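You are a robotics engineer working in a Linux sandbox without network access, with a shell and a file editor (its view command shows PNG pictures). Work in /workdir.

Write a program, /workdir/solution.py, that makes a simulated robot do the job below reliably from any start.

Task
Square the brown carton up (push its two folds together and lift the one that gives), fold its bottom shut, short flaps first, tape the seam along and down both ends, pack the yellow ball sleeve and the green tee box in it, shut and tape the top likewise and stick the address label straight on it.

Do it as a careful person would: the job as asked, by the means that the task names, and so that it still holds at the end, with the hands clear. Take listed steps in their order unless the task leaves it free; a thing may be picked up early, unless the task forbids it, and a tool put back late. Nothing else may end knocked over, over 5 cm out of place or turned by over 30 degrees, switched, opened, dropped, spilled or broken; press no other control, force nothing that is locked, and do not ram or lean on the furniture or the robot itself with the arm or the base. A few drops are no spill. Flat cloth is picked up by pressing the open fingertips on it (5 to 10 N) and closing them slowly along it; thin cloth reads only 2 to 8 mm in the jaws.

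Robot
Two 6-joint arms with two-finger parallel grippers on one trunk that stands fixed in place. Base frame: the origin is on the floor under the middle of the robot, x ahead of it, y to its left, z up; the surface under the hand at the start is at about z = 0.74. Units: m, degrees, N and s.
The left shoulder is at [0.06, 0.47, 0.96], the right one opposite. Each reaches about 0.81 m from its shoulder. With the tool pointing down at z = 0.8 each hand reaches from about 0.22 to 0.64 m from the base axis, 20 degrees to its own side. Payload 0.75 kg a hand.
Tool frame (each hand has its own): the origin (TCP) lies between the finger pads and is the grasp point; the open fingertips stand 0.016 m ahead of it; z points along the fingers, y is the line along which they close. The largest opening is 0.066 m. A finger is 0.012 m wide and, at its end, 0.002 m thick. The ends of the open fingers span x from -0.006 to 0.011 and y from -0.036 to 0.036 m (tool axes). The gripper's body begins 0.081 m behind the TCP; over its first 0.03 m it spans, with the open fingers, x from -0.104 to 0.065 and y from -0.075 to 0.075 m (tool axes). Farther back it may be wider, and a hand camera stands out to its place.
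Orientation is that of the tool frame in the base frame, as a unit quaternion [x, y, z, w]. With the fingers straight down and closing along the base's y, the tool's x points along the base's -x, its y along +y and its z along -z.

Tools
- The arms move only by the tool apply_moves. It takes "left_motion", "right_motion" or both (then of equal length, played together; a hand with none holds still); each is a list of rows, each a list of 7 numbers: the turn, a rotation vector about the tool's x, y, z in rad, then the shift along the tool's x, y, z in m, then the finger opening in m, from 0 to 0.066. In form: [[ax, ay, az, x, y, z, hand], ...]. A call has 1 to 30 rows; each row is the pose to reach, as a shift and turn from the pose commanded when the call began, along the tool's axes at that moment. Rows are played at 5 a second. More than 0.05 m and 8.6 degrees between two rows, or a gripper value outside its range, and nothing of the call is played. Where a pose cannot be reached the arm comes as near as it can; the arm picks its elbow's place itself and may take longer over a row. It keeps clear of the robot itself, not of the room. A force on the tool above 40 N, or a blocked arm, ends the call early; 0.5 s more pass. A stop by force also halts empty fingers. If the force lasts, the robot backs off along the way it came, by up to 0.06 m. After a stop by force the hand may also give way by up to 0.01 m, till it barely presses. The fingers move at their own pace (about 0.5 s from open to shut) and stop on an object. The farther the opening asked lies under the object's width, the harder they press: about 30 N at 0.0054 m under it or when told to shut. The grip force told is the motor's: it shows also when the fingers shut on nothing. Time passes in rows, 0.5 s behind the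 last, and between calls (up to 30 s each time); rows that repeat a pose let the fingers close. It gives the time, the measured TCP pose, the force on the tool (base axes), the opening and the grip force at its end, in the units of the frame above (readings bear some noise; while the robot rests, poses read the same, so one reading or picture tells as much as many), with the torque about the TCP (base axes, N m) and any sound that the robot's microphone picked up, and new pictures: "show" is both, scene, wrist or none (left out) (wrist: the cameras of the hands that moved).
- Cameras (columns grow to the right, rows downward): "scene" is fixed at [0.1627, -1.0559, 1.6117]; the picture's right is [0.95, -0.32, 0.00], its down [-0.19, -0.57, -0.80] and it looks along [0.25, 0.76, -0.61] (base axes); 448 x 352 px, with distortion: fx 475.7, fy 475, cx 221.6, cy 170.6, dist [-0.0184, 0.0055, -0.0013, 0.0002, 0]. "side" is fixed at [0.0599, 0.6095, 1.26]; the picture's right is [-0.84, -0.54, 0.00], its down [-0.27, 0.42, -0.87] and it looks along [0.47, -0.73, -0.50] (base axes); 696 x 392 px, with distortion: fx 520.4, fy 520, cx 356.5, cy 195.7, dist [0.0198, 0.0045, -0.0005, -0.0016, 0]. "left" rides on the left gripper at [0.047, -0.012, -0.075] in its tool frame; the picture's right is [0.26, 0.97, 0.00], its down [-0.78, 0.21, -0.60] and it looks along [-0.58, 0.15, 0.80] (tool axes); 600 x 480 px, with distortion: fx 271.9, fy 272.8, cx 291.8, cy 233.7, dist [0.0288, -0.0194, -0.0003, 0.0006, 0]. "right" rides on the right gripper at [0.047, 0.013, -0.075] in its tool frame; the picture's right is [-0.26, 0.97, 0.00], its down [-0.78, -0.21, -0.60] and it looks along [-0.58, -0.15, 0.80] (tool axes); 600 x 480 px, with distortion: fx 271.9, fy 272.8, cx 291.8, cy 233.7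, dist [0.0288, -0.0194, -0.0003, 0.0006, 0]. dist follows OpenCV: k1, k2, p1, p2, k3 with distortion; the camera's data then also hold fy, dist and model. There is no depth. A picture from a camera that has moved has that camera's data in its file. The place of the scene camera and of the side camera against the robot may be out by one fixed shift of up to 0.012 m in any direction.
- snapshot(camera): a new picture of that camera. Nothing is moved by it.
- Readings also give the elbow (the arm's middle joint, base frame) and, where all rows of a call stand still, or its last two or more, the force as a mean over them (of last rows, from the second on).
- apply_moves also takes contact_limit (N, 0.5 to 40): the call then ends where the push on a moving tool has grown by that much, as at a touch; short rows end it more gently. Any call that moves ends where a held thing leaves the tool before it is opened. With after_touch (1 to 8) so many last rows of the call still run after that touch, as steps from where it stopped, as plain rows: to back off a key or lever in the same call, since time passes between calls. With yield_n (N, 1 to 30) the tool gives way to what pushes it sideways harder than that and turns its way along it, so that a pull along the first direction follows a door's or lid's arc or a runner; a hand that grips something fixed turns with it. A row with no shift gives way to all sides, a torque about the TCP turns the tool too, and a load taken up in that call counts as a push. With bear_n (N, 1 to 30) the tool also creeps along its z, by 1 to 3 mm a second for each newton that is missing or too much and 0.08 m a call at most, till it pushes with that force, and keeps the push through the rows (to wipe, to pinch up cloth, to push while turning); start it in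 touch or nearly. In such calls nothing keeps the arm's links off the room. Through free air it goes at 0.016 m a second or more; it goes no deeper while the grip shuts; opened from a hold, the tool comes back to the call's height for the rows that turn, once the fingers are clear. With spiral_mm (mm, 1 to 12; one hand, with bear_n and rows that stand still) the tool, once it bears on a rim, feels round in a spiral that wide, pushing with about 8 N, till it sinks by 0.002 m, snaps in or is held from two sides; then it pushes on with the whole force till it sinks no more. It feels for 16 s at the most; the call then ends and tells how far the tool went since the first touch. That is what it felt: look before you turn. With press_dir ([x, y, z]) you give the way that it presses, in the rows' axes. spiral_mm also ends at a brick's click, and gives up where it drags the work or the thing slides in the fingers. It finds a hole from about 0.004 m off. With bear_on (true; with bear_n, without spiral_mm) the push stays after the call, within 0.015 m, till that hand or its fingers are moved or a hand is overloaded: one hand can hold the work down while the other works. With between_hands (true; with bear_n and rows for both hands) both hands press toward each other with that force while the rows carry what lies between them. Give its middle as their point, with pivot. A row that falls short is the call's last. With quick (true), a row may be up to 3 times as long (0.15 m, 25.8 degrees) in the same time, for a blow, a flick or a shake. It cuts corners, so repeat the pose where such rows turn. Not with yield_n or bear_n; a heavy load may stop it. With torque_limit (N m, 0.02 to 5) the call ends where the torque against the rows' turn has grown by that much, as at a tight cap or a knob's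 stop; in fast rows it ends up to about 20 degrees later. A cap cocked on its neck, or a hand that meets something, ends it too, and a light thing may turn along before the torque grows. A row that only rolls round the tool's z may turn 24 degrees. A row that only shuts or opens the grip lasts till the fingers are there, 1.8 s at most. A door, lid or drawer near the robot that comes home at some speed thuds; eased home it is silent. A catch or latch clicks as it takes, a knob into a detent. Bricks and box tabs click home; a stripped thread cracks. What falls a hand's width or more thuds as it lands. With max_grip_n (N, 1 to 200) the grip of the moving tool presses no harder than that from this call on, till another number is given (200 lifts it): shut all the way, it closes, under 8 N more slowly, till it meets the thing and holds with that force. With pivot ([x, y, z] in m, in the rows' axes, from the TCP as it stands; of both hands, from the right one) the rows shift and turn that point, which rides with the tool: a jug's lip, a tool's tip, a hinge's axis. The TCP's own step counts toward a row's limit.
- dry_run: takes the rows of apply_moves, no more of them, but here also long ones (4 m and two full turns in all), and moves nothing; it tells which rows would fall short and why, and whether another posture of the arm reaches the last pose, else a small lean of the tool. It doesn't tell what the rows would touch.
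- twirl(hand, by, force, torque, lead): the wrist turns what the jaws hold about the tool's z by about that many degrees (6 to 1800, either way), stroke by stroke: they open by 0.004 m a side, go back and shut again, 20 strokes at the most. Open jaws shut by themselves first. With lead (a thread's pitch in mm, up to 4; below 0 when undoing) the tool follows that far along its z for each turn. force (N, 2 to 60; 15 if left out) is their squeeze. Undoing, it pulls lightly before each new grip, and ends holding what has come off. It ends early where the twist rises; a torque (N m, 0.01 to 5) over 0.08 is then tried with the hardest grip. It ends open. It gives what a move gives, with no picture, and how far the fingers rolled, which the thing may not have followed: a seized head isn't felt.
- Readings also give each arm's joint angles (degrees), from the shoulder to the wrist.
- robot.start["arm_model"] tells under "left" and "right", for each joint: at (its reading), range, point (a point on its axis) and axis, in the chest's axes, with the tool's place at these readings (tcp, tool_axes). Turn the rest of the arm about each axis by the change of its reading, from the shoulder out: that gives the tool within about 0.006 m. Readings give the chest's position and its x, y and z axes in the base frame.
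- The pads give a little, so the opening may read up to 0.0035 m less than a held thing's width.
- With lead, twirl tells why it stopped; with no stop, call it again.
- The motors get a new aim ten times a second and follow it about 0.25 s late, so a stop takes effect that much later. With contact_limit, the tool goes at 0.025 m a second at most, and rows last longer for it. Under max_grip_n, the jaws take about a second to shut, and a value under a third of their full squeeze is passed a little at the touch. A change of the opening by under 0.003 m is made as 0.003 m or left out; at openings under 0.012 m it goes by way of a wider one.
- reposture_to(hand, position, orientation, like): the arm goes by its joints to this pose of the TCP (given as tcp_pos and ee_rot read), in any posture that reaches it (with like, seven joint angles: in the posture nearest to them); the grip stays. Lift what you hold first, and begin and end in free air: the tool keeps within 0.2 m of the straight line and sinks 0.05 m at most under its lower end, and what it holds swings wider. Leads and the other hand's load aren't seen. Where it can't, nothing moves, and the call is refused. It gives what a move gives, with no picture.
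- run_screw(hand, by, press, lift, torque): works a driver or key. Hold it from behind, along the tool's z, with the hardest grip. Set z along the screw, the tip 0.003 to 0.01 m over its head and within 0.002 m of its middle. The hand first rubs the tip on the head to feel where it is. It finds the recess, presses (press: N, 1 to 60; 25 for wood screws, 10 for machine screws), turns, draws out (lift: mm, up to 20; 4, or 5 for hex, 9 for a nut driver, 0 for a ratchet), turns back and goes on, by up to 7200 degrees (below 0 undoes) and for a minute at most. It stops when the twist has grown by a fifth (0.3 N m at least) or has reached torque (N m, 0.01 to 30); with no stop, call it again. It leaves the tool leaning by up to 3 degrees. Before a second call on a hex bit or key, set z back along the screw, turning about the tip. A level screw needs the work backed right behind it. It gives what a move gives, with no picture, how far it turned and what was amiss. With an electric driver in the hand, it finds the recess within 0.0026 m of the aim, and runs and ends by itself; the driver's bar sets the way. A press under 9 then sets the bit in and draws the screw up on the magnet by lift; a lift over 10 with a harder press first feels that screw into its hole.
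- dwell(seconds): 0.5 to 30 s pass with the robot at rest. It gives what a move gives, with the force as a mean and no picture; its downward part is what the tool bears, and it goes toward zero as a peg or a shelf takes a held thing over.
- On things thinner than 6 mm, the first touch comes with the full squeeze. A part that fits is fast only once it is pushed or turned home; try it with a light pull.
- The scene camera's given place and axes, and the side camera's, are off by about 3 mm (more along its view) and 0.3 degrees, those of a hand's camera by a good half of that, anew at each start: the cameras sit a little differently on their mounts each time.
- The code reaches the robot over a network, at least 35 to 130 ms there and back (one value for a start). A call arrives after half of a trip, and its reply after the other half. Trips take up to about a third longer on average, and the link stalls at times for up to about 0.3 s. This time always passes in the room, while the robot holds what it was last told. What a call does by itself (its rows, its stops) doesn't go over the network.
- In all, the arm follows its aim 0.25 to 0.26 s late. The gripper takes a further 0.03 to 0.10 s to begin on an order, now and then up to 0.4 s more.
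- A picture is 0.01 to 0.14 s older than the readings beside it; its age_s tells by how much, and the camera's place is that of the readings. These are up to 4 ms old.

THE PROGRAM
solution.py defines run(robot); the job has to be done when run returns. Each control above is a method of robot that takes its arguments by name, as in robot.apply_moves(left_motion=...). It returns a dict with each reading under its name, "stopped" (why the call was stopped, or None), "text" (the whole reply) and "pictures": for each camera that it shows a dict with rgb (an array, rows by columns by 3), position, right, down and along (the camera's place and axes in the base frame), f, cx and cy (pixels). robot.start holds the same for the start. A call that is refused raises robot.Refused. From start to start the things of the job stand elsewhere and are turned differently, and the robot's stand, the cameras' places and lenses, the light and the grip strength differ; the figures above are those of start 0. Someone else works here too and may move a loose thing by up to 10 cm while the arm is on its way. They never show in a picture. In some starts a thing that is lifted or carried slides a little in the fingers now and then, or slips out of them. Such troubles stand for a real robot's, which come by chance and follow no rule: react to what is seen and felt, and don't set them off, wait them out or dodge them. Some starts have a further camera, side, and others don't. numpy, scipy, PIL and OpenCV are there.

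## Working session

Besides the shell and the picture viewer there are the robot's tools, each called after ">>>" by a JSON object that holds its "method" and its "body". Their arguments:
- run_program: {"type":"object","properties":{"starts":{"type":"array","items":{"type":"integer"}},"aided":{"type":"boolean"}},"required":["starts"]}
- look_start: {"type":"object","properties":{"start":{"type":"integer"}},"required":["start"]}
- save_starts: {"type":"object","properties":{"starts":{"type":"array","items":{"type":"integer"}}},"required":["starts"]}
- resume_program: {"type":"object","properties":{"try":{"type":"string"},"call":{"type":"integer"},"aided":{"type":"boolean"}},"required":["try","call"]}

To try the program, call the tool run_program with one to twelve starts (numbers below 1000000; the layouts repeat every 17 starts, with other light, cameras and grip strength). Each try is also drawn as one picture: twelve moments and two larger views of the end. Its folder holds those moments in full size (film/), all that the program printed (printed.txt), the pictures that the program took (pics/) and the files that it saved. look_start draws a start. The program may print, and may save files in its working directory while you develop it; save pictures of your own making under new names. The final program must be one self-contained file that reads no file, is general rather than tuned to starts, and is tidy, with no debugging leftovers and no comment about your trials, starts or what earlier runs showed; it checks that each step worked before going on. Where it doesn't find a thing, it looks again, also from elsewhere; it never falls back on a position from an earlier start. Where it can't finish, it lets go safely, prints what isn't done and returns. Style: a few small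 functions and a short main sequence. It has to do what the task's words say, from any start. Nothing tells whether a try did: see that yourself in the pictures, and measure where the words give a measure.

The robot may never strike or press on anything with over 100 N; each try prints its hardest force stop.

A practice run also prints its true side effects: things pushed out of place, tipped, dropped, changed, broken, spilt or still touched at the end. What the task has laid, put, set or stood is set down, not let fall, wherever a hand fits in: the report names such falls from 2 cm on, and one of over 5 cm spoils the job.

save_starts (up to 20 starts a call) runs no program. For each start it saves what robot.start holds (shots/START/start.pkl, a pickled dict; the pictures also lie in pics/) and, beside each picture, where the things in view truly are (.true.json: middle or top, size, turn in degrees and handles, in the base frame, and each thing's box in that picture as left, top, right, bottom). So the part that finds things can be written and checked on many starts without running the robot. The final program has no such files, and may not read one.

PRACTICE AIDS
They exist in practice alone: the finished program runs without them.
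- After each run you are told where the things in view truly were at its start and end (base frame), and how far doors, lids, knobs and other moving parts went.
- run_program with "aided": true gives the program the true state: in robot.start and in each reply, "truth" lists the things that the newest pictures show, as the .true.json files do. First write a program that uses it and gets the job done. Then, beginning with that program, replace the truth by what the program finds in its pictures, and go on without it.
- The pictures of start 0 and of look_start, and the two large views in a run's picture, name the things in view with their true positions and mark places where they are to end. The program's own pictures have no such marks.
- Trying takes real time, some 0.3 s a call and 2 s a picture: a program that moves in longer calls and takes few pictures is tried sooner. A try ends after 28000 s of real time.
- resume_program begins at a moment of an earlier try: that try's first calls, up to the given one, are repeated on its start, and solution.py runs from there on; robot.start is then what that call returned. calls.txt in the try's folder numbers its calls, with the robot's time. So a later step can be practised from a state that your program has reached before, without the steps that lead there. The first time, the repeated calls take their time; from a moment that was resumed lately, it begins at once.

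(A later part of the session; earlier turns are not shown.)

```bash
cd /workdir; ./sm.sh 114 | cut -c1-220 | tail -60
```

```text
 #812 see tape_strip/roll_along carton 0.97 0.82 d=3 [0 0 0] [0 0 0] [371 -45] 88 sk 93 err [0 11 0] 0 w90 b 90 93 90 90 err [3 2 -1] dir -1 0 grip [-63 -14 0] [ 0.66 -0.
== 20 flip carton #834 t=1107 cpu=165
 #891 shows flip/taped 0.24
== 23 pack ball sleeve #907 t=1190 cpu=172
 l fill/pack cost inf None False
Beginning a step anew, as the left hand has no room for its work.
 l fill/pack cost inf None False
Beginning a step anew, as the left hand has no room for its work.
 l fill/pack cost inf None False
Beginning a step anew, as the left hand has no room for its work.
 l fill/pack cost inf None False
Beginning a step anew, as the left hand has no room for its work.
 l fill/pack cost inf None False
Beginning a step anew, as the left hand has no room for its work.
 l fill/pack cost inf None False
Beginning a step anew, as the left hand has no room for its work.
 l fill/pack cost inf None False
FAILED #1096 <run_path>.Failed: the left hand has no room for its work

end w90 b 90 90 - 90
--- 114_start82
== 5 stand_up carton #258 t=357 cpu=94
 r stand_up/carry cost 1.76 (22 -35 1) [ 89 23 119 -92 64 63]
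== 9 shut_long carton #380 t=520 cpu=104
 #414 press l shut_long/press_flaps [0 0 11] [ 0. -0. 4.]
== 17 flip carton #631 t=834 cpu=138
 #687 shows flip/taped 0.11
== 20 pack ball sleeve #703 t=916 cpu=144
 l fill/pack cost 2.44 (-50) [53 31 61 -6 58 4]
== 28 put_back tape gun #926 t=1207 cpu=165
 #927 STOP put_down/travel stopped in row 8 (right hand): the held thing left the tool; the commanded pose is now the measured one
Beginning a step anew, as a move ended early (stopped in row 8 (right hand): the held thing left the tool; the commanded pose is now the measured one).
 #934 see tape/tape_strip tape gun 0.03 0.53 0.53 0.89 0.47 0.41 0.22 0.27 d=316 [0 0 0] [-1 0 0] [568 -328] 110 err [3 -1 -3] 0 tilt 176
== 35 peel label feeder #1156 t=1501 cpu=204
 #1166 see label_carton/peel label feeder 0.96 d=0 [1 0 0] [0 1 0] [629 78] 23 err [1 -4 0] -1 tilt 0
== 37 lay carton #1195 t=1551 cpu=207
 #1201 see label_carton/lay carton 0.91 d=2 [0 -1 1] [0 0 0] [414 -40] 92 sk 89 err [0 -3 2] 0 w90 b - - - 90 t 90 90 90 90
 #1208 see label_carton/lay label 0.77 0.21 0.28 0.38 0.55 0.78 0.77 0.78 0.53 0.29 0.16 0.12 0.9 d=8 [1 0 0] [0 1 0] [375 -41] -85 err [2 -5 3] 2 tilt 31 err [1 -2 2] 0 
 #1237 see label_carton label 0.95 d=7 [0 0 0] [0 1 1] [374 -46] -90 err [2 -6 2] 0 tilt 0 err [0 -3 2] 0 w90 b - - - 90 t 90 90 90 90
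DONE #1237 t=1596 cpu=211
end w90 b - - - 90 t 90 90 90 90
--- 114_start83
== 5 stand_up carton #284 t=382 cpu=86
 r stand_up/carry cost 2.17 (22 -35 1) [ 73 8 149 -137 54 85]
== 7 shut_right carton #304 t=411 cpu=88
Beginning a step anew, as the right hand cannot follow its path.
 r shut_right/crease_short cost inf None False
Beginning a step anew, as the right hand has no room for its work.
 r shut_right/crease_short cost inf None False
Beginning a step anew, as the right hand has no room for its work.
 r shut_right/crease_short cost inf None False
Beginning a step anew, as the right hand has no room for its work.
 r shut_right/crease_short cost inf None False
Beginning a step anew, as the right hand has no room for its work.
 r shut_right/crease_short cost inf None False
Beginning a step anew, as the right hand has no room for its work.
 r shut_right/crease_short cost inf None False
FAILED #393 <run_path>.Failed: the right hand has no room for its work

end w77
```

```bash
cd /workdir; cat lg.sh; cat sm.sh; wc -l new/[a-f]_*.py; ls runs | tail -12
```

```text
#!/bin/bash
# lg.sh RUN [from-pattern]: compact log
for d in /workdir/runs/$1*; do echo "--- $(basename $d)"; sed -n "/${2:-.}/,\$p" $d/log.txt | sed -E 's/ (sc|ri|le|si)( (sc|ri|le|si))* d=/ d=/; s/ \[-?[0-2] -?[0-2] -?[0-2]\] \[-?[0-2] -?[0-2] -?[0-2]\]//; s/ +/ /g; s/-0\b/0/g; s/ carton / /' | cut -c1-${W:-190}; done
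#!/bin/bash
# sm.sh RUN: only the notable lines
for d in /workdir/runs/$1*; do echo "--- $(basename $d)"; python3 - $d <<'PY'
import sys, re
point = ''
for l in open(sys.argv[1] + '/log.txt'):
    l = re.sub(r' +', ' ', l.rstrip()); l = re.sub(r' (sc|ri|le|si)( (sc|ri|le|si))* d=', ' d=', l); l = re.sub(r'-0\b(?!\.)', '0', l)
    if l.startswith('=='): point = l; continue
    show = not re.match(r' (#\d+|[lr] |why|carton|ball|tee|label|tape)|edges|places', l) or re.search('STOP|LOST|out of reach', l) and 'fill/pack' not in l or 'heard' in l and 'snap' not in l
    if m := re.search(r' cost (\S+)', l): show = float(m[1]) > (2 if 'fill/pack' in l else 1.6)
    if m := re.search(r' shows \S+ (\S+)', l): show = float(m[1]) < 0.95
    if m := re.search(r' press .*?\[(\S+) (\S+) (\S+)\]', l): show = abs(float(m[3])) > 8
    if ' see ' in l:
        shares = [float(x) for x in re.findall(r' ([01]\.\d+)', l.split(' d=')[0])]; d = float(re.search(r' d=(\d+)', l)[1])
        e = re.search(r'err \[(\S+) (\S+) (\S+)\] (-?\d+)?', l)
        show = max(shares) < 0.7 or d > 35 and 'drag' not in l or e and (max(abs(float(x)) for x in e.groups()[:3]) > 10 or abs(float(e[4] or 0)) > 3) or 'label_carton' in l
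    if show:
        if point: print(point); point = ''
        print(l[:170])
PY
done
   279 new/a_geom.py
   213 new/b_vision.py
   355 new/c_motion.py
   337 new/d_things.py
  1009 new/e_steps.py
    34 new/f_main.py
  2227 total
110_start61
111_start61
112_start61
113_start61
114_start68
114_start70
114_start71
114_start72
114_start74
114_start77
114_start82
114_start83
```

```bash
cd /workdir; for s in 68 70 71 74 82; do grep -E "^DONE|^FAILED|Beginning" runs/114_start$s/log.txt | cut -c1-150; echo; done; W=210 ./lg.sh 114_start72 '== 5'
```

```text
DONE #1228 t=1572 cpu=193

DONE #1134 t=1432 cpu=183

DONE #1213 t=1633 cpu=198

Beginning a step anew, as the left hand missed its hold.
Beginning a step anew, as the carton does not slide into place.
DONE #1427 t=1706 cpu=209

Beginning a step anew, as a move ended early (stopped in row 8 (right hand): the held thing left the tool; the commanded pose is now the measured one)
DONE #1237 t=1596 cpu=211

--- 114_start72
== 5 stand_up #404 t=544 cpu=99
 #415 see stand_up/carry 0.99 d=1 [406 -57] 88 sk 79 err [7 1 0] 0 w79
 r stand_up/carry cost 1.11 (22 -20 1) [ 90 16 129 -95 63 58]
 #418 grasp r stand_up/carry w=9.9 f=22
== 6 shut its bottom #422 t=569 cpu=100
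== 7 shut_right #423 t=570 cpu=100
 #431 see shut_right/crease_short 0.92 d=7 [409 -44] 90 sk 77 err [7 1 0] 0 w77
 r shut_right/crease_short cost -1.19 (0.035 -30 1 36) [ 54 13 84 -29 73 69]
 #434 grasp r shut_right/crease_short w=2.6 f=22
 #445 see shut_right/hold 0.93 d=9 [411 -43] 89 sk 78 [ 0 12 1 -1] err [8 2 0] 0 w78 b 0 11 0 -2
 l shut_right/hold cost 0.09 (30 1) [ 45 9 89 27 65 -53]
 #448 grasp l shut_right/hold w=2.6 f=23
 #460 see shut_right/push_short 0.96 d=2 [409 -40] 90 sk 77 [-1 12 -1 -1] err [8 2 -1] 0 w77 b 0 11 0 -1
 r shut_right/push_short cost 0.40 (24 15 1) [ 33 20 79 25 95 -154]
 r shut_right/pinch_short cost 0.16 (0.05 20 -1) [ 48 26 67 -16 76 48]
== 8 shut_left #476 t=646 cpu=104
 #485 see shut_left/hold 0.95 d=7 [414 -23] 91 sk 87 [ 1 90 0 -1] err [8 2 0] 0 w87 b 0 66 0 -2
 r shut_left/hold cost 0.11 (30 -1) [ 42 1 99 24 62 -60]
 #488 grasp r shut_left/hold w=2.6 f=22
 #500 see shut_left/push_short 0.94 d=6 [407 -37] 91 sk 87 [ 0 90 -2 -2] err [7 1 0] 0 w87 b -1 66 0 -1
 l shut_left/push_short cost 0.30 (18 15 -1) [ 38 22 76 25 89 -146]
 #514 see shut_left/bend_long 0.83 d=15 [411 -41] 90 sk 87 [97 90 -2 -3] err [8 1 0] 1 w87 b 96 66 0 -1
 #520 see shut_left/bend_long 0.85 d=3 [411 -41] 90 sk 87 [98 90 -4 -2] err [8 2 0] 1 w87 b 96 66 0 -1
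 r shut_left/bend_long cost 0.08 (90 -1) [ 9 33 100 95 85 47]
 #523 grasp r shut_left/bend_long w=2.6 f=22
 #524 STOP shut_left/bend_long stopped in row 17 (right hand): the arm was blocked; the commanded pose is now the measured one
Beginning a step anew, as a move ended early (stopped in row 17 (right hand): the arm was blocked; the commanded pose is now the measured one).
 #539 see shut 0.11 0.76 0.76 d=83 [396 -98] 78 sk 87 [98 90 1 0] err [8 2 0] 0 w88 b 59 66 0 1 t 0 0 5 -1
 #547 see shut_left/hold 0.8 d=2 [397 -98] 78 sk 86 [98 90 0 0] err [9 3 0] 0 w88 b 59 66 0 1 t 0 0 5 -1
 r shut_left/hold cost 0.08 (30 -1) [ 41 -12 114 21 57 -48]
 #550 grasp r shut_left/hold w=2.6 f=22
 #561 see shut_left/push_short 0.67 0.65 0.66 0.36 d=4 [411 -41] 89 sk 87 [98 90 -3 -1] err [8 2 0] -1 w87 b 59 66 0 0 t 0 0 5 0
 l shut_left/push_short cost 0.31 (18 15 -1) [ 42 27 64 26 94 -141]
 #573 see shut_left/bend_long 0.76 0.76 d=8 [411 -41] 90 sk 87 [90 90 -2 -1] err [8 2 0] 0 w87 b 99 66 0 0 t 0 0 5 0
 r shut_left/bend_long cost 0.14 (90 -1) [ 10 32 101 96 84 44]
 #576 grasp r shut_left/bend_long w=2.6 f=22
 #577 STOP shut_left/bend_long stopped in row 17 (right hand): the arm was blocked; the commanded pose is now the measured one
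Beginning a step anew, as a move ended early (stopped in row 17 (right hand): the arm was blocked; the commanded pose is now the measured one).
 #591 see shut 0.78 0.77 d=63 [434 -82] 98 sk 85 [90 88 -1 0] err [8 9 0] -1 w87 b 61 66 0 1 t 0 1 6 1
 #599 see shut_left/hold 0.81 d=6 [433 -85] 99 sk 87 [90 88 -1 0] err [8 3 0] 0 w87 b 61 66 0 1 t 0 1 6 1
 r shut_left/hold cost 0.09 (30 -1) [ 29 3 98 29 72 -80]
 #602 grasp r shut_left/hold w=2.6 f=22
 #613 see shut_left/push_short 0.66 0.66 0.54 0.66 d=5 [410 -43] 89 sk 87 [90 88 -4 -1] err [8 2 0] -1 w87 b 61 66 -1 1 t 0 1 6 1
 l shut_left/push_short cost 0.31 (18 15 -1) [ 42 27 65 26 93 -141]
 #627 see shut_left/bend_long 0.72 0.72 d=8 [410 -43] 90 sk 87 [90 88 -2 0] err [8 2 0] 0 w87 b 98 66 -1 1 t 0 1 6 1
 r shut_left/bend_long cost 0.15 (90 -1) [ 10 32 101 96 84 44]
 #630 grasp r shut_left/bend_long w=2.6 f=22
 #631 STOP shut_left/bend_long stopped in row 17 (right hand): the arm was blocked; the commanded pose is now the measured one
Beginning a step anew, as a move ended early (stopped in row 17 (right hand): the arm was blocked; the commanded pose is now the measured one).
 #646 see shut 0.72 0.72 d=30 [413 -67] 93 sk 87 [90 88 0 0] err [7 3 0] 0 w88 b 61 66 -1 1 t 0 1 6 2
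 #655 see shut_left/hold 0.76 0.76 d=1 [413 -68] 93 sk 87 [90 88 -1 0] err [7 3 0] 0 w88 b 61 66 -1 1 t 0 1 6 2
 r shut_left/hold cost 0.08 (30 -1) [ 35 -2 103 27 66 -70]
 #658 grasp r shut_left/hold w=2.6 f=22
 #669 see shut_left/push_short 0.66 0.65 0.55 0.22 d=2 [410 -41] 90 sk 87 [90 88 -3 -1] err [7 3 0] 0 w87 b 61 66 -1 1 t 0 1 6 1
 l shut_left/push_short cost 0.30 (18 15 -1) [ 42 27 65 26 93 -141]
 #676 REFUSED reposture_to it found no way there; nothing moved
 #684 see shut_left/bend_long 0.72 0.42 0.72 d=8 [410 -41] 91 sk 87 [90 89 -2 -1] err [8 2 0] 1 w87 b 99 66 -1 0 t 0 1 6 1
 r shut_left/bend_long cost 0.15 (90 -1) [ 10 32 100 96 84 45]
 #687 grasp r shut_left/bend_long w=2.6 f=22
 #688 STOP shut_left/bend_long stopped in row 17 (right hand): the arm was blocked; the commanded pose is now the measured one
Beginning a step anew, as a move ended early (stopped in row 17 (right hand): the arm was blocked; the commanded pose is now the measured one).
 #703 see shut 0.37 0.67 0.76 0.67 d=64 [411 -97] 87 sk 86 [90 89 2 0] err [7 3 0] 1 w88 b 61 66 -1 1 t 0 1 7 1
 #712 see shut_left/hold 0.7 0.7 d=5 [413 -98] 86 sk 87 [90 89 -2 0] err [9 3 0] 0 w88 b 61 66 -1 1 t 0 1 7 1
 r shut_left/hold cost 0.08 (30 -1) [ 33 -6 107 27 66 -65]
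 #715 grasp r shut_left/hold w=2.6 f=22
 #726 see shut_left/push_short 0.67 0.42 0.67 0.23 d=7 [411 -43] 89 sk 88 [90 89 -6 0] err [8 2 0] -1 w87 b 61 66 -1 1 t 0 1 6 1
 l shut_left/push_short cost 0.31 (18 15 -1) [ 42 27 64 26 94 -141]
 #739 see shut_left/bend_long 0.72 0.72 d=8 [411 -42] 90 sk 87 [90 89 -3 -1] err [7 3 0] 0 w87 b 99 66 -1 1 t 0 1 7 1
 r shut_left/bend_long cost 0.15 (90 -1) [ 10 32 100 96 84 44]
 #742 grasp r shut_left/bend_long w=2.6 f=22
 #743 STOP shut_left/bend_long stopped in row 18 (right hand): the arm was blocked; the commanded pose is now the measured one
Beginning a step anew, as a move ended early (stopped in row 18 (right hand): the arm was blocked; the commanded pose is now the measured one).
 #751 STOP shut/travel stopped (right hand): the arm was blocked (hand on something outside); the commanded pose is now the measured 
 #760 LOST shut [0.08, 0.4, 0.39, 0.21] sc ri le si err [71 155 17] -69 w87 b 60 65 0 0
 #769 LOST shut [0.12, 0.19, 0.21, 0.29] sc ri le si err [71 155 17] -69 w87 b 60 65 0 0
 #778 LOST shut [0.15, 0.16, 0.26, 0.1] sc ri le si err [10 47 17] -69 w87 b 60 65 0 0
 #785 LOST shut [0.05, 0.46, 0.46, 0.31] sc ri le si err [10 297 17] -69 w87 b 60 65 0 0
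 #793 LOST shut [0.04, 0.39, 0.39, 0.15] sc ri le si err [58 55 17] -69 w87 b 60 65 0 0
 #800 LOST shut [0.04, 0.46, 0.42, 0.45] sc ri le si err [58 305 17] -69 w87 b 60 65 0 0
 #810 LOST shut [0.15, 0.34, 0.35, 0.22] sc ri le si err [10 -203 17] -69 w87 b 60 65 0 0
 #817 LOST shut [0.08, 0.38, 0.26, 0.23] sc ri le si err [58 -195 17] -69 w87 b 60 65 0 0
 #826 LOST shut [0.11, 0.18, 0.13, 0.2] sc ri le si err [10 547 17] -69 w-
 #833 LOST shut [0.03, 0.15, 0.21, 0.15] sc ri le si err [58 555 17] -69 w87 b 60 65 0 0
 #843 LOST shut [0.14, 0.0, 0.0, 0.0] sc ri le si err [10 -453 17] -69 w- b - 65 - 0
 #850 LOST shut [0.05, 0.09, 0.12, 0.15] sc ri le si err [58 -445 17] -69 w- b 60 65 0 0
FAILED #850 <run_path>.Failed: the is lost

end w- b 60 65 0 0
```

```bash
cd /workdir; sed -n 1,420p new/e_steps.py
```

```text
# ---------------------------------------------------------------- setting down, and trying again

def from_above(*path):
    return [moved(path[0], 0.06 * Z), *path]


def put_down(arm, place):
    """Set down what the hand holds, and let go."""
    hand = place @ pose(inv(arm.in_hand)[:3, 3], arm.taken.T)
    hanging = TABLE - corners(carried(hand @ arm.in_hand, arm.held.parts()))[:, 2].min()
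    arm.begin(lambda: [moved(hand, max(0.11, hanging + 0.04) * Z), hand], margin=0.004)
    arm.move(moved(hand, 0.012 * Z), step=0.012)
    arm.leave(place)
    arm.move(moved(hand, 0.002 * Z), step=0.003)
    arm.jaws(min(arm.width + 0.025, OPEN))
    arm.shift(0.07 * Z, step=0.015)


def withdraw(arm):
    """Put back what the hand holds, and get it clear of whatever it touches."""
    arm.push = np.zeros(3)
    for _ in range(3):
        with suppress(Failed):
            return put_down(arm, arm.origin) if arm.held else arm.let_go(np.clip(arm.width + 0.015 * (not arm.grip), 0.035, OPEN))


def seek(rig, thing, arms):
    """Look for a thing with these hands, if need be from other sides and all over the table."""
    last = thing.T
    spots = sorted(grid((0.35, 0.55), np.arange(-0.65, 0.4, 0.25), last[2, 3]), key=lambda spot: distance(pose(spot), last))
    looks = [(last, 80, (0.12, 0.12, 0.8)), (last, 40, (0.3, 0.3, np.pi)), (last, 110, (0.3, 0.3, np.pi))]
    for thing.T, around, reach in looks + [(pose(spot, last[:3, :3]), 40, (0.21, 0.21, np.pi)) for spot in spots]:
        with suppress(Failed):
            for arm in arms:
                arm.watch(thing, around)
            return rig.locate(thing, reach=reach, guises=thing.guises())
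    thing.T = last
    raise Failed(f"the {thing.name} is lost")


def strayed(rig, *things):
    """How far the first thing is from where it was thought to be, as far as the cameras show it from where they are."""
    try:
        return rig.locate(*things)
    except Failed:
        return 0.0


def attempt(step, rig, thing, *more, arms=None):
    """Do a step on a thing; where that fails, get the hands clear, look again and begin the step anew."""
    for _ in range(6):
        try:
            return step(rig, thing, *more)
        except Failed as why:
            print(f"Beginning a step anew, as {why}.")
        for arm in arms or rig.arms:
            withdraw(arm)
            if arm.held:
                raise Failed(f"the {arm.held.name} cannot be put down")
        seek(rig, thing, arms or rig.arms)
        for arm in arms or rig.arms:
            arm.watch(rig.carton)
    return step(rig, thing, *more)


def dragging(carton, goal, x, z, lean, toward):
    """The path of a hand whose fingertips press on the carton's top, over the spot x, z, and draw it to a pose."""
    T = tool(np.r_[at(carton.T, [x, 0, z])[:2], corners(carton.boxes())[:, 2].max()], tilt(heading(toward), lean), x=-heading(toward))
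    return from_above(T, goal @ inv(carton.T) @ T)


def drag(rig, carton, goal, spots):
    """Draw the carton toward a pose, with each of the hands on the best of its spots.

    The fingertips of a single hand draw best open and side by side; those of two hands are shut, so that it can turn.
    Chance has a say in the choice, so that fingertips that slip are set on another way the next time."""
    def dislike(x, z, lean, toward):
        return lean / 60 + RANDOM.uniform(0, 0.2) + 3 * (len(spots) == 1) * abs(heading(toward + 90) @ (goal - carton.T)[:3, 3])

    path, ends = partial(dragging, carton, goal), []
    for arm, option in [(arm, arm.begin(path, spots[arm], carton, OPEN * (len(spots) == 1), dislike=dislike)) for arm in spots]:
        _, start, end = path(*option)
        ends.append(moved(end, arm.press(-7 * Z, start)))
        arm.push = arm.push + 3 * (end - start)[:3, 3] / max(distance(start, end), 0.02)
    rig.together(ends, arms=spots, step=0.01)
    carton.T = goal
    for arm in spots:
        arm.lift_off()
    rig.locate(carton, reach=(0.05, 0.05, 0.4))


def brushing(rig, start, end):
    """A cost for how close the carton comes to other things on its way between two poses."""
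    way = [box for s in np.linspace(0.2, 1, 5) for box in rig.carton.placed(blend(start, end, s)).boxes()]
    return lacking(gap(way, rig.furniture[1:] + rig.boxes(rig.carton)), 0.025)


def next_stop(rig, start, goal):
    """Where to draw the carton next on its way to a pose, round what is in the way."""
    direct = blend(start, goal, 0.1 / max(distance(start, goal), 0.1))
    stops = [pose(start[:3, 3] + rot(Z, a) @ (direct - start)[:3, 3], direct[:3, :3]) for a in range(-60, 61, 15)]
    return min(stops, key=lambda stop: distance(stop, goal) / 0.05 + max(brushing(rig, start, stop), brushing(rig, goal, goal)))


def slide(rig, carton, goal, hand):
    """Bring the carton to a pose. One hand only draws it along; it takes both to turn it, as it lies flat."""
    goal, directions = carton.placed(goal).T, range(-180, 180, 45)
    ends = {arm: list(product([-0.14 * SIGN[arm.side]], (-0.03, 0.03, 0.08), (0, 15, 30), directions)) for arm in rig.arms}
    for _ in range(8):
        stop = next_stop(rig, carton.T, goal)
        if carton.skew < 10 and angle(carton.T, goal) > 6 and all(
                arm.choose(partial(dragging, carton, stop), ends[arm], carton)[0] < 1 for arm in ends):
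            drag(rig, carton, stop, ends)
        elif distance(carton.T, goal) > 0.015:
            hand.other.watch(carton)
            stop = next_stop(rig, carton.T, pose(goal[:3, 3], carton.T[:3, :3]))
            drag(rig, carton, stop, {hand: list(product([0], [0], (0, 12), directions))})
        else:
            return
    raise Failed("the carton does not slide into place")


# ---------------------------------------------------------------- squaring the carton

def fold(skew):
    """Where the fold that gives is, in the frame of the wall that lies on the table."""
    return LENGTH / 2 * X + WIDTH * heading(skew)


def on_lying(carton, tip, lean, x, sway=0.0):
    """A tool pose given in the frame of the wall that lies on the table: x toward the fold that gives, y up."""
    return carton.T @ carton.wall(2) @ pose(tip, rot(Y, sway)) @ tool(np.zeros(3), rot(Z, lean) @ -Y, x=x)


def at_low_fold(carton, off, along, sway, k):
    return on_lying(carton, np.array([-LENGTH / 2 - 0.001 - off, -CARD, along]), 45, k * Z, sway)


LOW_FOLD = list(product((0, -0.015, 0.015), (0, -20, 20), (-1, 1)))


def at_high_fold(carton, skew, off=0.0):
    return on_lying(carton, fold(skew) + [0.005 + off, 0.001, 0], -38, X)


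def on_upper_wall(carton, skew, side):
    along, lean = {"left": (0.16, 35), "right": (0.04, -17)}[side]
    return on_lying(carton, fold(skew) + [-along, 0.005, 0], lean, SIGN[side] * X)


LONGEST_LEVER = 0.46


def lever(carton, side):
    """The lever that a push along the flat carton has on a shoulder; a long one makes the arm give way too far."""
    return abs(np.cross(carton.T[:3, 3] - SHOULDER[side], carton.T[:3, 0])[2])


def push_folds(rig, carton):
    """Push the two folds together and lift the one that gives, till the walls stand upright."""
    left, right = rig.arms
    first = carton.skew if carton.skew > 5 else 0

    def tips(skew, off=0.0, up=0.0):
        return moved(at_low_fold(carton, off, *spot), low + up * Z), moved(at_high_fold(carton, skew, off), high + up * Z)

    def push(force, skew):
        right.push = force * foot @ unit(-LENGTH / 2 * X - fold(skew) - 0.05 * Y * (skew > 20))
        left.push, right.push = -right.push * [1, 1, 0] - 3 * Z, right.push - 3 * Z * (skew == 0)
        rig.together(tips(skew), tips(skew), step=0.005 if skew < 40 else 0.01)

    spot = left.begin(lambda *spot: from_above(at_low_fold(carton, 0.012, *spot)), LOW_FOLD, carton, 0.0, margin=0.005,
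                      dislike=lambda along, sway, _: 20 * abs(along) + abs(sway) / 50)
    right.begin(lambda: from_above(at_high_fold(carton, first, 0.012), at_high_fold(carton, 90)), work=carton, width=OPEN)
    foot, low = (carton.T @ carton.wall(2))[:3, :3], left.press(-4 * Z, at_low_fold(carton, 0.012, *spot))
    high = RANDOM.uniform(-0.004, 0) * Z if first else right.press(-4 * Z, at_high_fold(carton, 0, 0.012))
    left.push = right.push = np.zeros(3)
    rig.together(tips(first, 0.012, 0.002), step=0.01)  # leaning fingertips would jam if they slid on the table
    rig.together(tips(first, 0, 0.002), step=0.005)
    push(0, first)
    hardest = 22 * min(1, LONGEST_LEVER / max(lever(carton, side) for side in SIDES))
    for skew in [first, first, first + 3] + [skew for skew in (10, 20, 40, 60, 75, 88) if skew > first + 6]:
        push(np.interp(skew, (20, 40, 75, 88), (hardest, 12, 10, 6)), skew)
    carton.become(carton.skewed(91))
    carton.spread = RACKING
    left.push, right.push = np.zeros(3), -2 * foot[:, 0] - 6 * Z
    rig.together(*[(left.aim, moved(right.aim, -0.003 * Z))] * 3)
    left.shift(0.015 * Z - 0.02 * foot[:, 0], step=0.005)


def overbend(rig, carton):
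    """While the left hand keeps the walls up, the right one takes over and bends them on, for they spring back."""
    left, right = rig.arms

    def top(side, skew=None):
        return on_upper_wall(carton, skew or carton.skew, side)

    left.begin(lambda: from_above(top("left")), work=carton, width=OPEN)
    if carton.skew < 75:
        raise Failed("the fold did not give")
    left.press(-10 * Z, top("left"))
    right.push = np.zeros(3)
    right.move(moved(right.aim, 0.015 * Z), moved(top("right"), 0.015 * Z), step=0.008)
    offset = right.press(-10 * Z, top("right"))
    left.lift_off()
    left.watch(carton, 100)
    for skew in (100, 110, 120, 130, 134):
        right.push = carton.T[:3, 0] - np.interp(skew, (100, 120), (10, 3)) * Z
        right.move(moved(top("right", skew), offset), step=0.01)
    right.push = np.zeros(3)
    right.move(*[moved(top("right", skew), offset) for skew in range(130, 75, -5)], step=0.01)
    carton.become(carton.skewed(80))
    right.lift_off()


def over_edge(x, lean, k):
    """The tool's pose in a flap's frame, with the jaws over the flap's end."""
    return tool(np.array([x, -CARD / 2, FLAP - 0.028]), rot(Y, lean) @ -Z, y=k * Y)


def carrying(carton, place, pitch, lean, k):
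    """The path of the hand that takes the lying carton by its topmost flap and sets it down at a place."""
    goal, hold = carton.placed(place).T, carton.crease(3) @ over_edge(0, lean, k)
    taken, halfway = swung(hold, rot(X, pitch)), blend(carton.T, goal, 0.4)
    halfway[2, 3] = TABLE + 0.19
    down = moved(goal, 0.001 * Z) @ (hold if goal[2, 2] > 0.9 else taken)
    return [backed(carton.T @ taken, 0.06), carton.T @ taken, halfway @ hold, moved(goal, 0.045 * Z) @ hold, down, backed(down, 0.06)]


CARRYING = list(product((22, 35), (-10, -20, -35, -50, -65), (1, -1)))


def carry(rig, carton, place):
    arm, path = rig.right, partial(carrying, carton, place)
    rig.left.watch(carton.placed(rig.bench), 100)
    _, taken, *rest, _ = path(*arm.begin(path, CARRYING, carton, 0.04, margin=0.02,
                                         dislike=lambda pitch, lean, k: pitch / 30 + abs(lean + 20) / 100))
    arm.grasp(taken, 22, 0.001, 0.014)
    arm.take(carton)
    arm.move(*rest, step=0.012)
    arm.leave(place)
    arm.let_go()


def square(rig, carton):
    place = carton.placed(rig.squaring_place, skew=2.0).skewed(carton.skew).T
    carton.spread = SLIDING if carton.skew < 10 else RACKING
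    if carton.skew < 10:
        slide(rig, carton, place, rig.right)
    elif distance(carton.T, place) > 0.05 or angle(carton.T, place) > 15:
        carry(rig, carton, place)
    push_folds(rig, carton)
    overbend(rig, carton)
    rig.locate(carton)
    if carton.skew < 65:
        raise Failed("the carton fell flat again")


def stand_up(rig, carton):
    if carton.T[2, 2] < 0.9:
        if carton.skew < 65:
            square(rig, carton)
        carry(rig, carton, rig.bench)
    carton.spread = FLAPPING


# ---------------------------------------------------------------- folding the flaps

def beside(rig, arm, side):
    """What the hand has to keep clear of while it works on a flap."""
    return arm.obstacles(rig.carton) + carried(rig.carton.T, rig.carton.parts(but=side))


def take_flap(arm, T):
    arm.grasp(T, 22, 0.001, 0.012)


def hold(rig, carton, arm, place):
    """Take the near long flap and slide the carton to a place.

    Once the carton has a floor, and so cannot tip or rack, the flap is also leant out of the short flaps' way."""
    def path(lean, k):
        hand = over_edge(0.07 * SIGN[arm.side], lean * SIGN[arm.side], k)
        there = carton.placed(place).flap(2, -6 if carton.lower.any() else None)
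        return [backed(carton.flap(2) @ hand, 0.06), carton.flap(2) @ hand, there @ hand]

    option = arm.begin(path, product((15, 30, 45, 60), (1, -1)), carton, 0.035, dislike=lambda lean, k: ((lean - 35) / 60) ** 2)
    _, start, end = path(*option)
    take_flap(arm, start)
    arm.move(moved(end, 0.002 * Z), end, step=0.01)
    carton.T, carton.upper[2] = carton.placed(place).T, -2


def crease_short(rig, carton):
    """Break the right short flap's crease by bending it in the jaws, or else a push on it would rack the walls."""
    arm = rig.right

    def bent(x, lean, k, folds):
        return [moved(carton.flap(1, a), 0.002 * Z) @ over_edge(x, lean, k) for a in folds]

    def path(x, lean, k, to):
        poses = bent(x, lean, k, np.linspace(carton.upper[1], to, 4))
        return [backed(poses[0], 0.06), *poses]

    *grip, to = arm.begin(path, product((-0.035, 0, 0.035), range(-45, 46, 15), (1, -1), (36, 42, 48)), carton, 0.035,
                          boxes=beside(rig, arm, 1), dislike=lambda x, lean, k, to: (lean / 90) ** 2 - to / 25)
    take_flap(arm, path(*grip, to)[1])
    arm.move(*bent(*grip, np.r_[np.linspace(carton.upper[1], to, 12), np.linspace(to, 20, 5)]))
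    carton.upper[1] = 20
    arm.let_go()


def push_short(rig, carton, side, to):
    """Push a short flap over with the shut fingertips; gives the way back.

    They push near its end and close to the wall that is held, for there they rack the walls the least."""
    arm, near = rig.arms[side], 1 - 2 * side

    def pushing(option, folds, off=0.0):
        sway, lean, k = option
        tips = [rot(X, -a) @ [0.056 * near, -CARD - 0.002 - off, 0.063] for a in folds]
        return [carton.skewed(90).flap(side, 0) @ tool(tip, rot(Y, -near * sway) @ tilt(Y, lean), x=k * X) for tip in tips]

    def folds(count):
        return np.linspace(min(carton.upper[side], 30), to, count)

    option = arm.begin(lambda *option: pushing(option, folds(1), 0.045) + pushing(option, folds(5)), product((18, 24), (15, 30), (1, -1)),
                       carton, 0.0, boxes=beside(rig, arm, side), dislike=lambda sway, lean, k: sway / 100)
    arm.move(*pushing(option, folds(1), 0.012))
    arm.move(*pushing(option, folds(28)), step=0.005)
    carton.become(carton.skewed(90))
    carton.upper[side] = 90
    return pushing(option, np.linspace(to, 50, 8)) + pushing(option, [40], 0.04)


def pinch_short(rig, carton):
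    """Pinch the right short flap down against its wall, so that it springs back no further than shut."""
    arm = rig.right

    def path(x, sway, k):
        return [carton.flap(1, 0) @ tool(np.array([x, y, z]), rot(Y, -sway) @ -Z, x=k * X)
                for y, z in ((0.018, 0.07), (0.018, -0.026), (0, -0.026))]

    above, wide, narrow = path(*arm.begin(path, product((0.015, 0.03, 0.04, 0.05), (10, 20, 30), (1, -1)), carton, OPEN,
                                          look=False, boxes=beside(rig, arm, 1), margin=0.02))
    arm.move(wide, step=0.008)
    with suppress(Failed):  # the flap's end slips along the pad, which the robot may take for a loss
        arm.move(*[blend(wide, narrow, s) for s in (0.25, 0.5, 0.75)], grip=[0.055, 0.045, 0.035])
    with suppress(Failed):
        arm.move(narrow, narrow, grip=0.009)
    with suppress(Failed):
        arm.jaws(0, 10)
    doubled = arm.width > 1.5 * CARD
    with suppress(Failed):
        arm.move(*[blend(narrow, wide, s) for s in (0.5, 1, 1)], grip=[0.04, 0.055, 0.055])
    arm.move(wide, above, grip=0.055)
    carton.upper[1] = 90 if doubled else 10
    if not doubled:
        raise Failed("the short flap has not gone down")


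def bend_long(rig, carton, side, back_to):
    """The right hand takes a long flap by its side edge, bends it over and eases it back a way; it keeps hold."""
    arm, end = rig.right, 1 if side == 2 else -1

    def bent(lean, k, folds):
        hand = tool(np.array([end * (LENGTH / 2 - 0.023), -CARD / 2, 0.06]), rot(Y, end * lean) @ -Z, y=k * Y)
        return [carton.flap(side, a) @ hand for a in folds]

    def path(*grip):
        poses = bent(*grip, np.linspace(carton.upper[side], 78, 4))
        return [backed(poses[0], 0.06), *poses]

    grip = arm.begin(path, product((60, 75, 90, 105), (1, -1)), carton, 0.035, boxes=beside(rig, arm, side),
                     dislike=lambda lean, k: ((lean - 90) / 60) ** 2)
    take_flap(arm, path(*grip)[1])
    if side == 2:
        carton.T = carton.placed(rig.bench).T
        arm.move(path(*grip)[1], step=0.01)
    arm.move(*bent(*grip, np.r_[np.linspace(carton.upper[side], 78, 16), np.linspace(78, back_to, 6)]))
    carton.upper[side] = back_to - 3


def on_flaps(rig, carton, way):
    """Bring the left hand over the seam; gives its poses on a way of places across and above the seam."""
    def path(lean, k):
        return [carton.T @ tool(np.array([0.065, y, TOP + z]), tilt(-X, lean), y=k * Y) for y, z in way]

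    return path(*rig.left.begin(path, product((30, 40, 45), (1, -1)), carton, OPEN, dislike=lambda lean, k: -lean / 100))


def press_flaps(rig, carton, T):
    rig.left.press(-12 * Z, T)
    rig.left.jaws(0.036)
    if rig.left.press(-16 * Z, T)[2] > 0.012:
        raise Failed("the flaps do not lie flat")
    carton.upper[:] = 90


def shut_right(rig, carton):
    """Fold the right short flap in, while the left hand holds the carton."""
    if not carton.lower.any() and carton.upper[1] < 12:
        crease_short(rig, carton)
    hold(rig, carton, rig.left, rig.bench)
    rig.right.move(*push_short(rig, carton, 1, 110), step=0.01)
    carton.upper[1] = 56
    pinch_short(rig, carton)


def shut_left(rig, carton):
    """Fold the left short flap in, and the far long flap over it, which then keeps it from coming up."""
    hold(rig, carton, rig.right, rig.bench)
    rig.left.let_go()
    way_back = push_short(rig, carton, 0, 99)
    rig.right.let_go()
    bend_long(rig, carton, 3, 33)
    rig.right.let_go()
    rig.left.move(*way_back, step=0.01)
```

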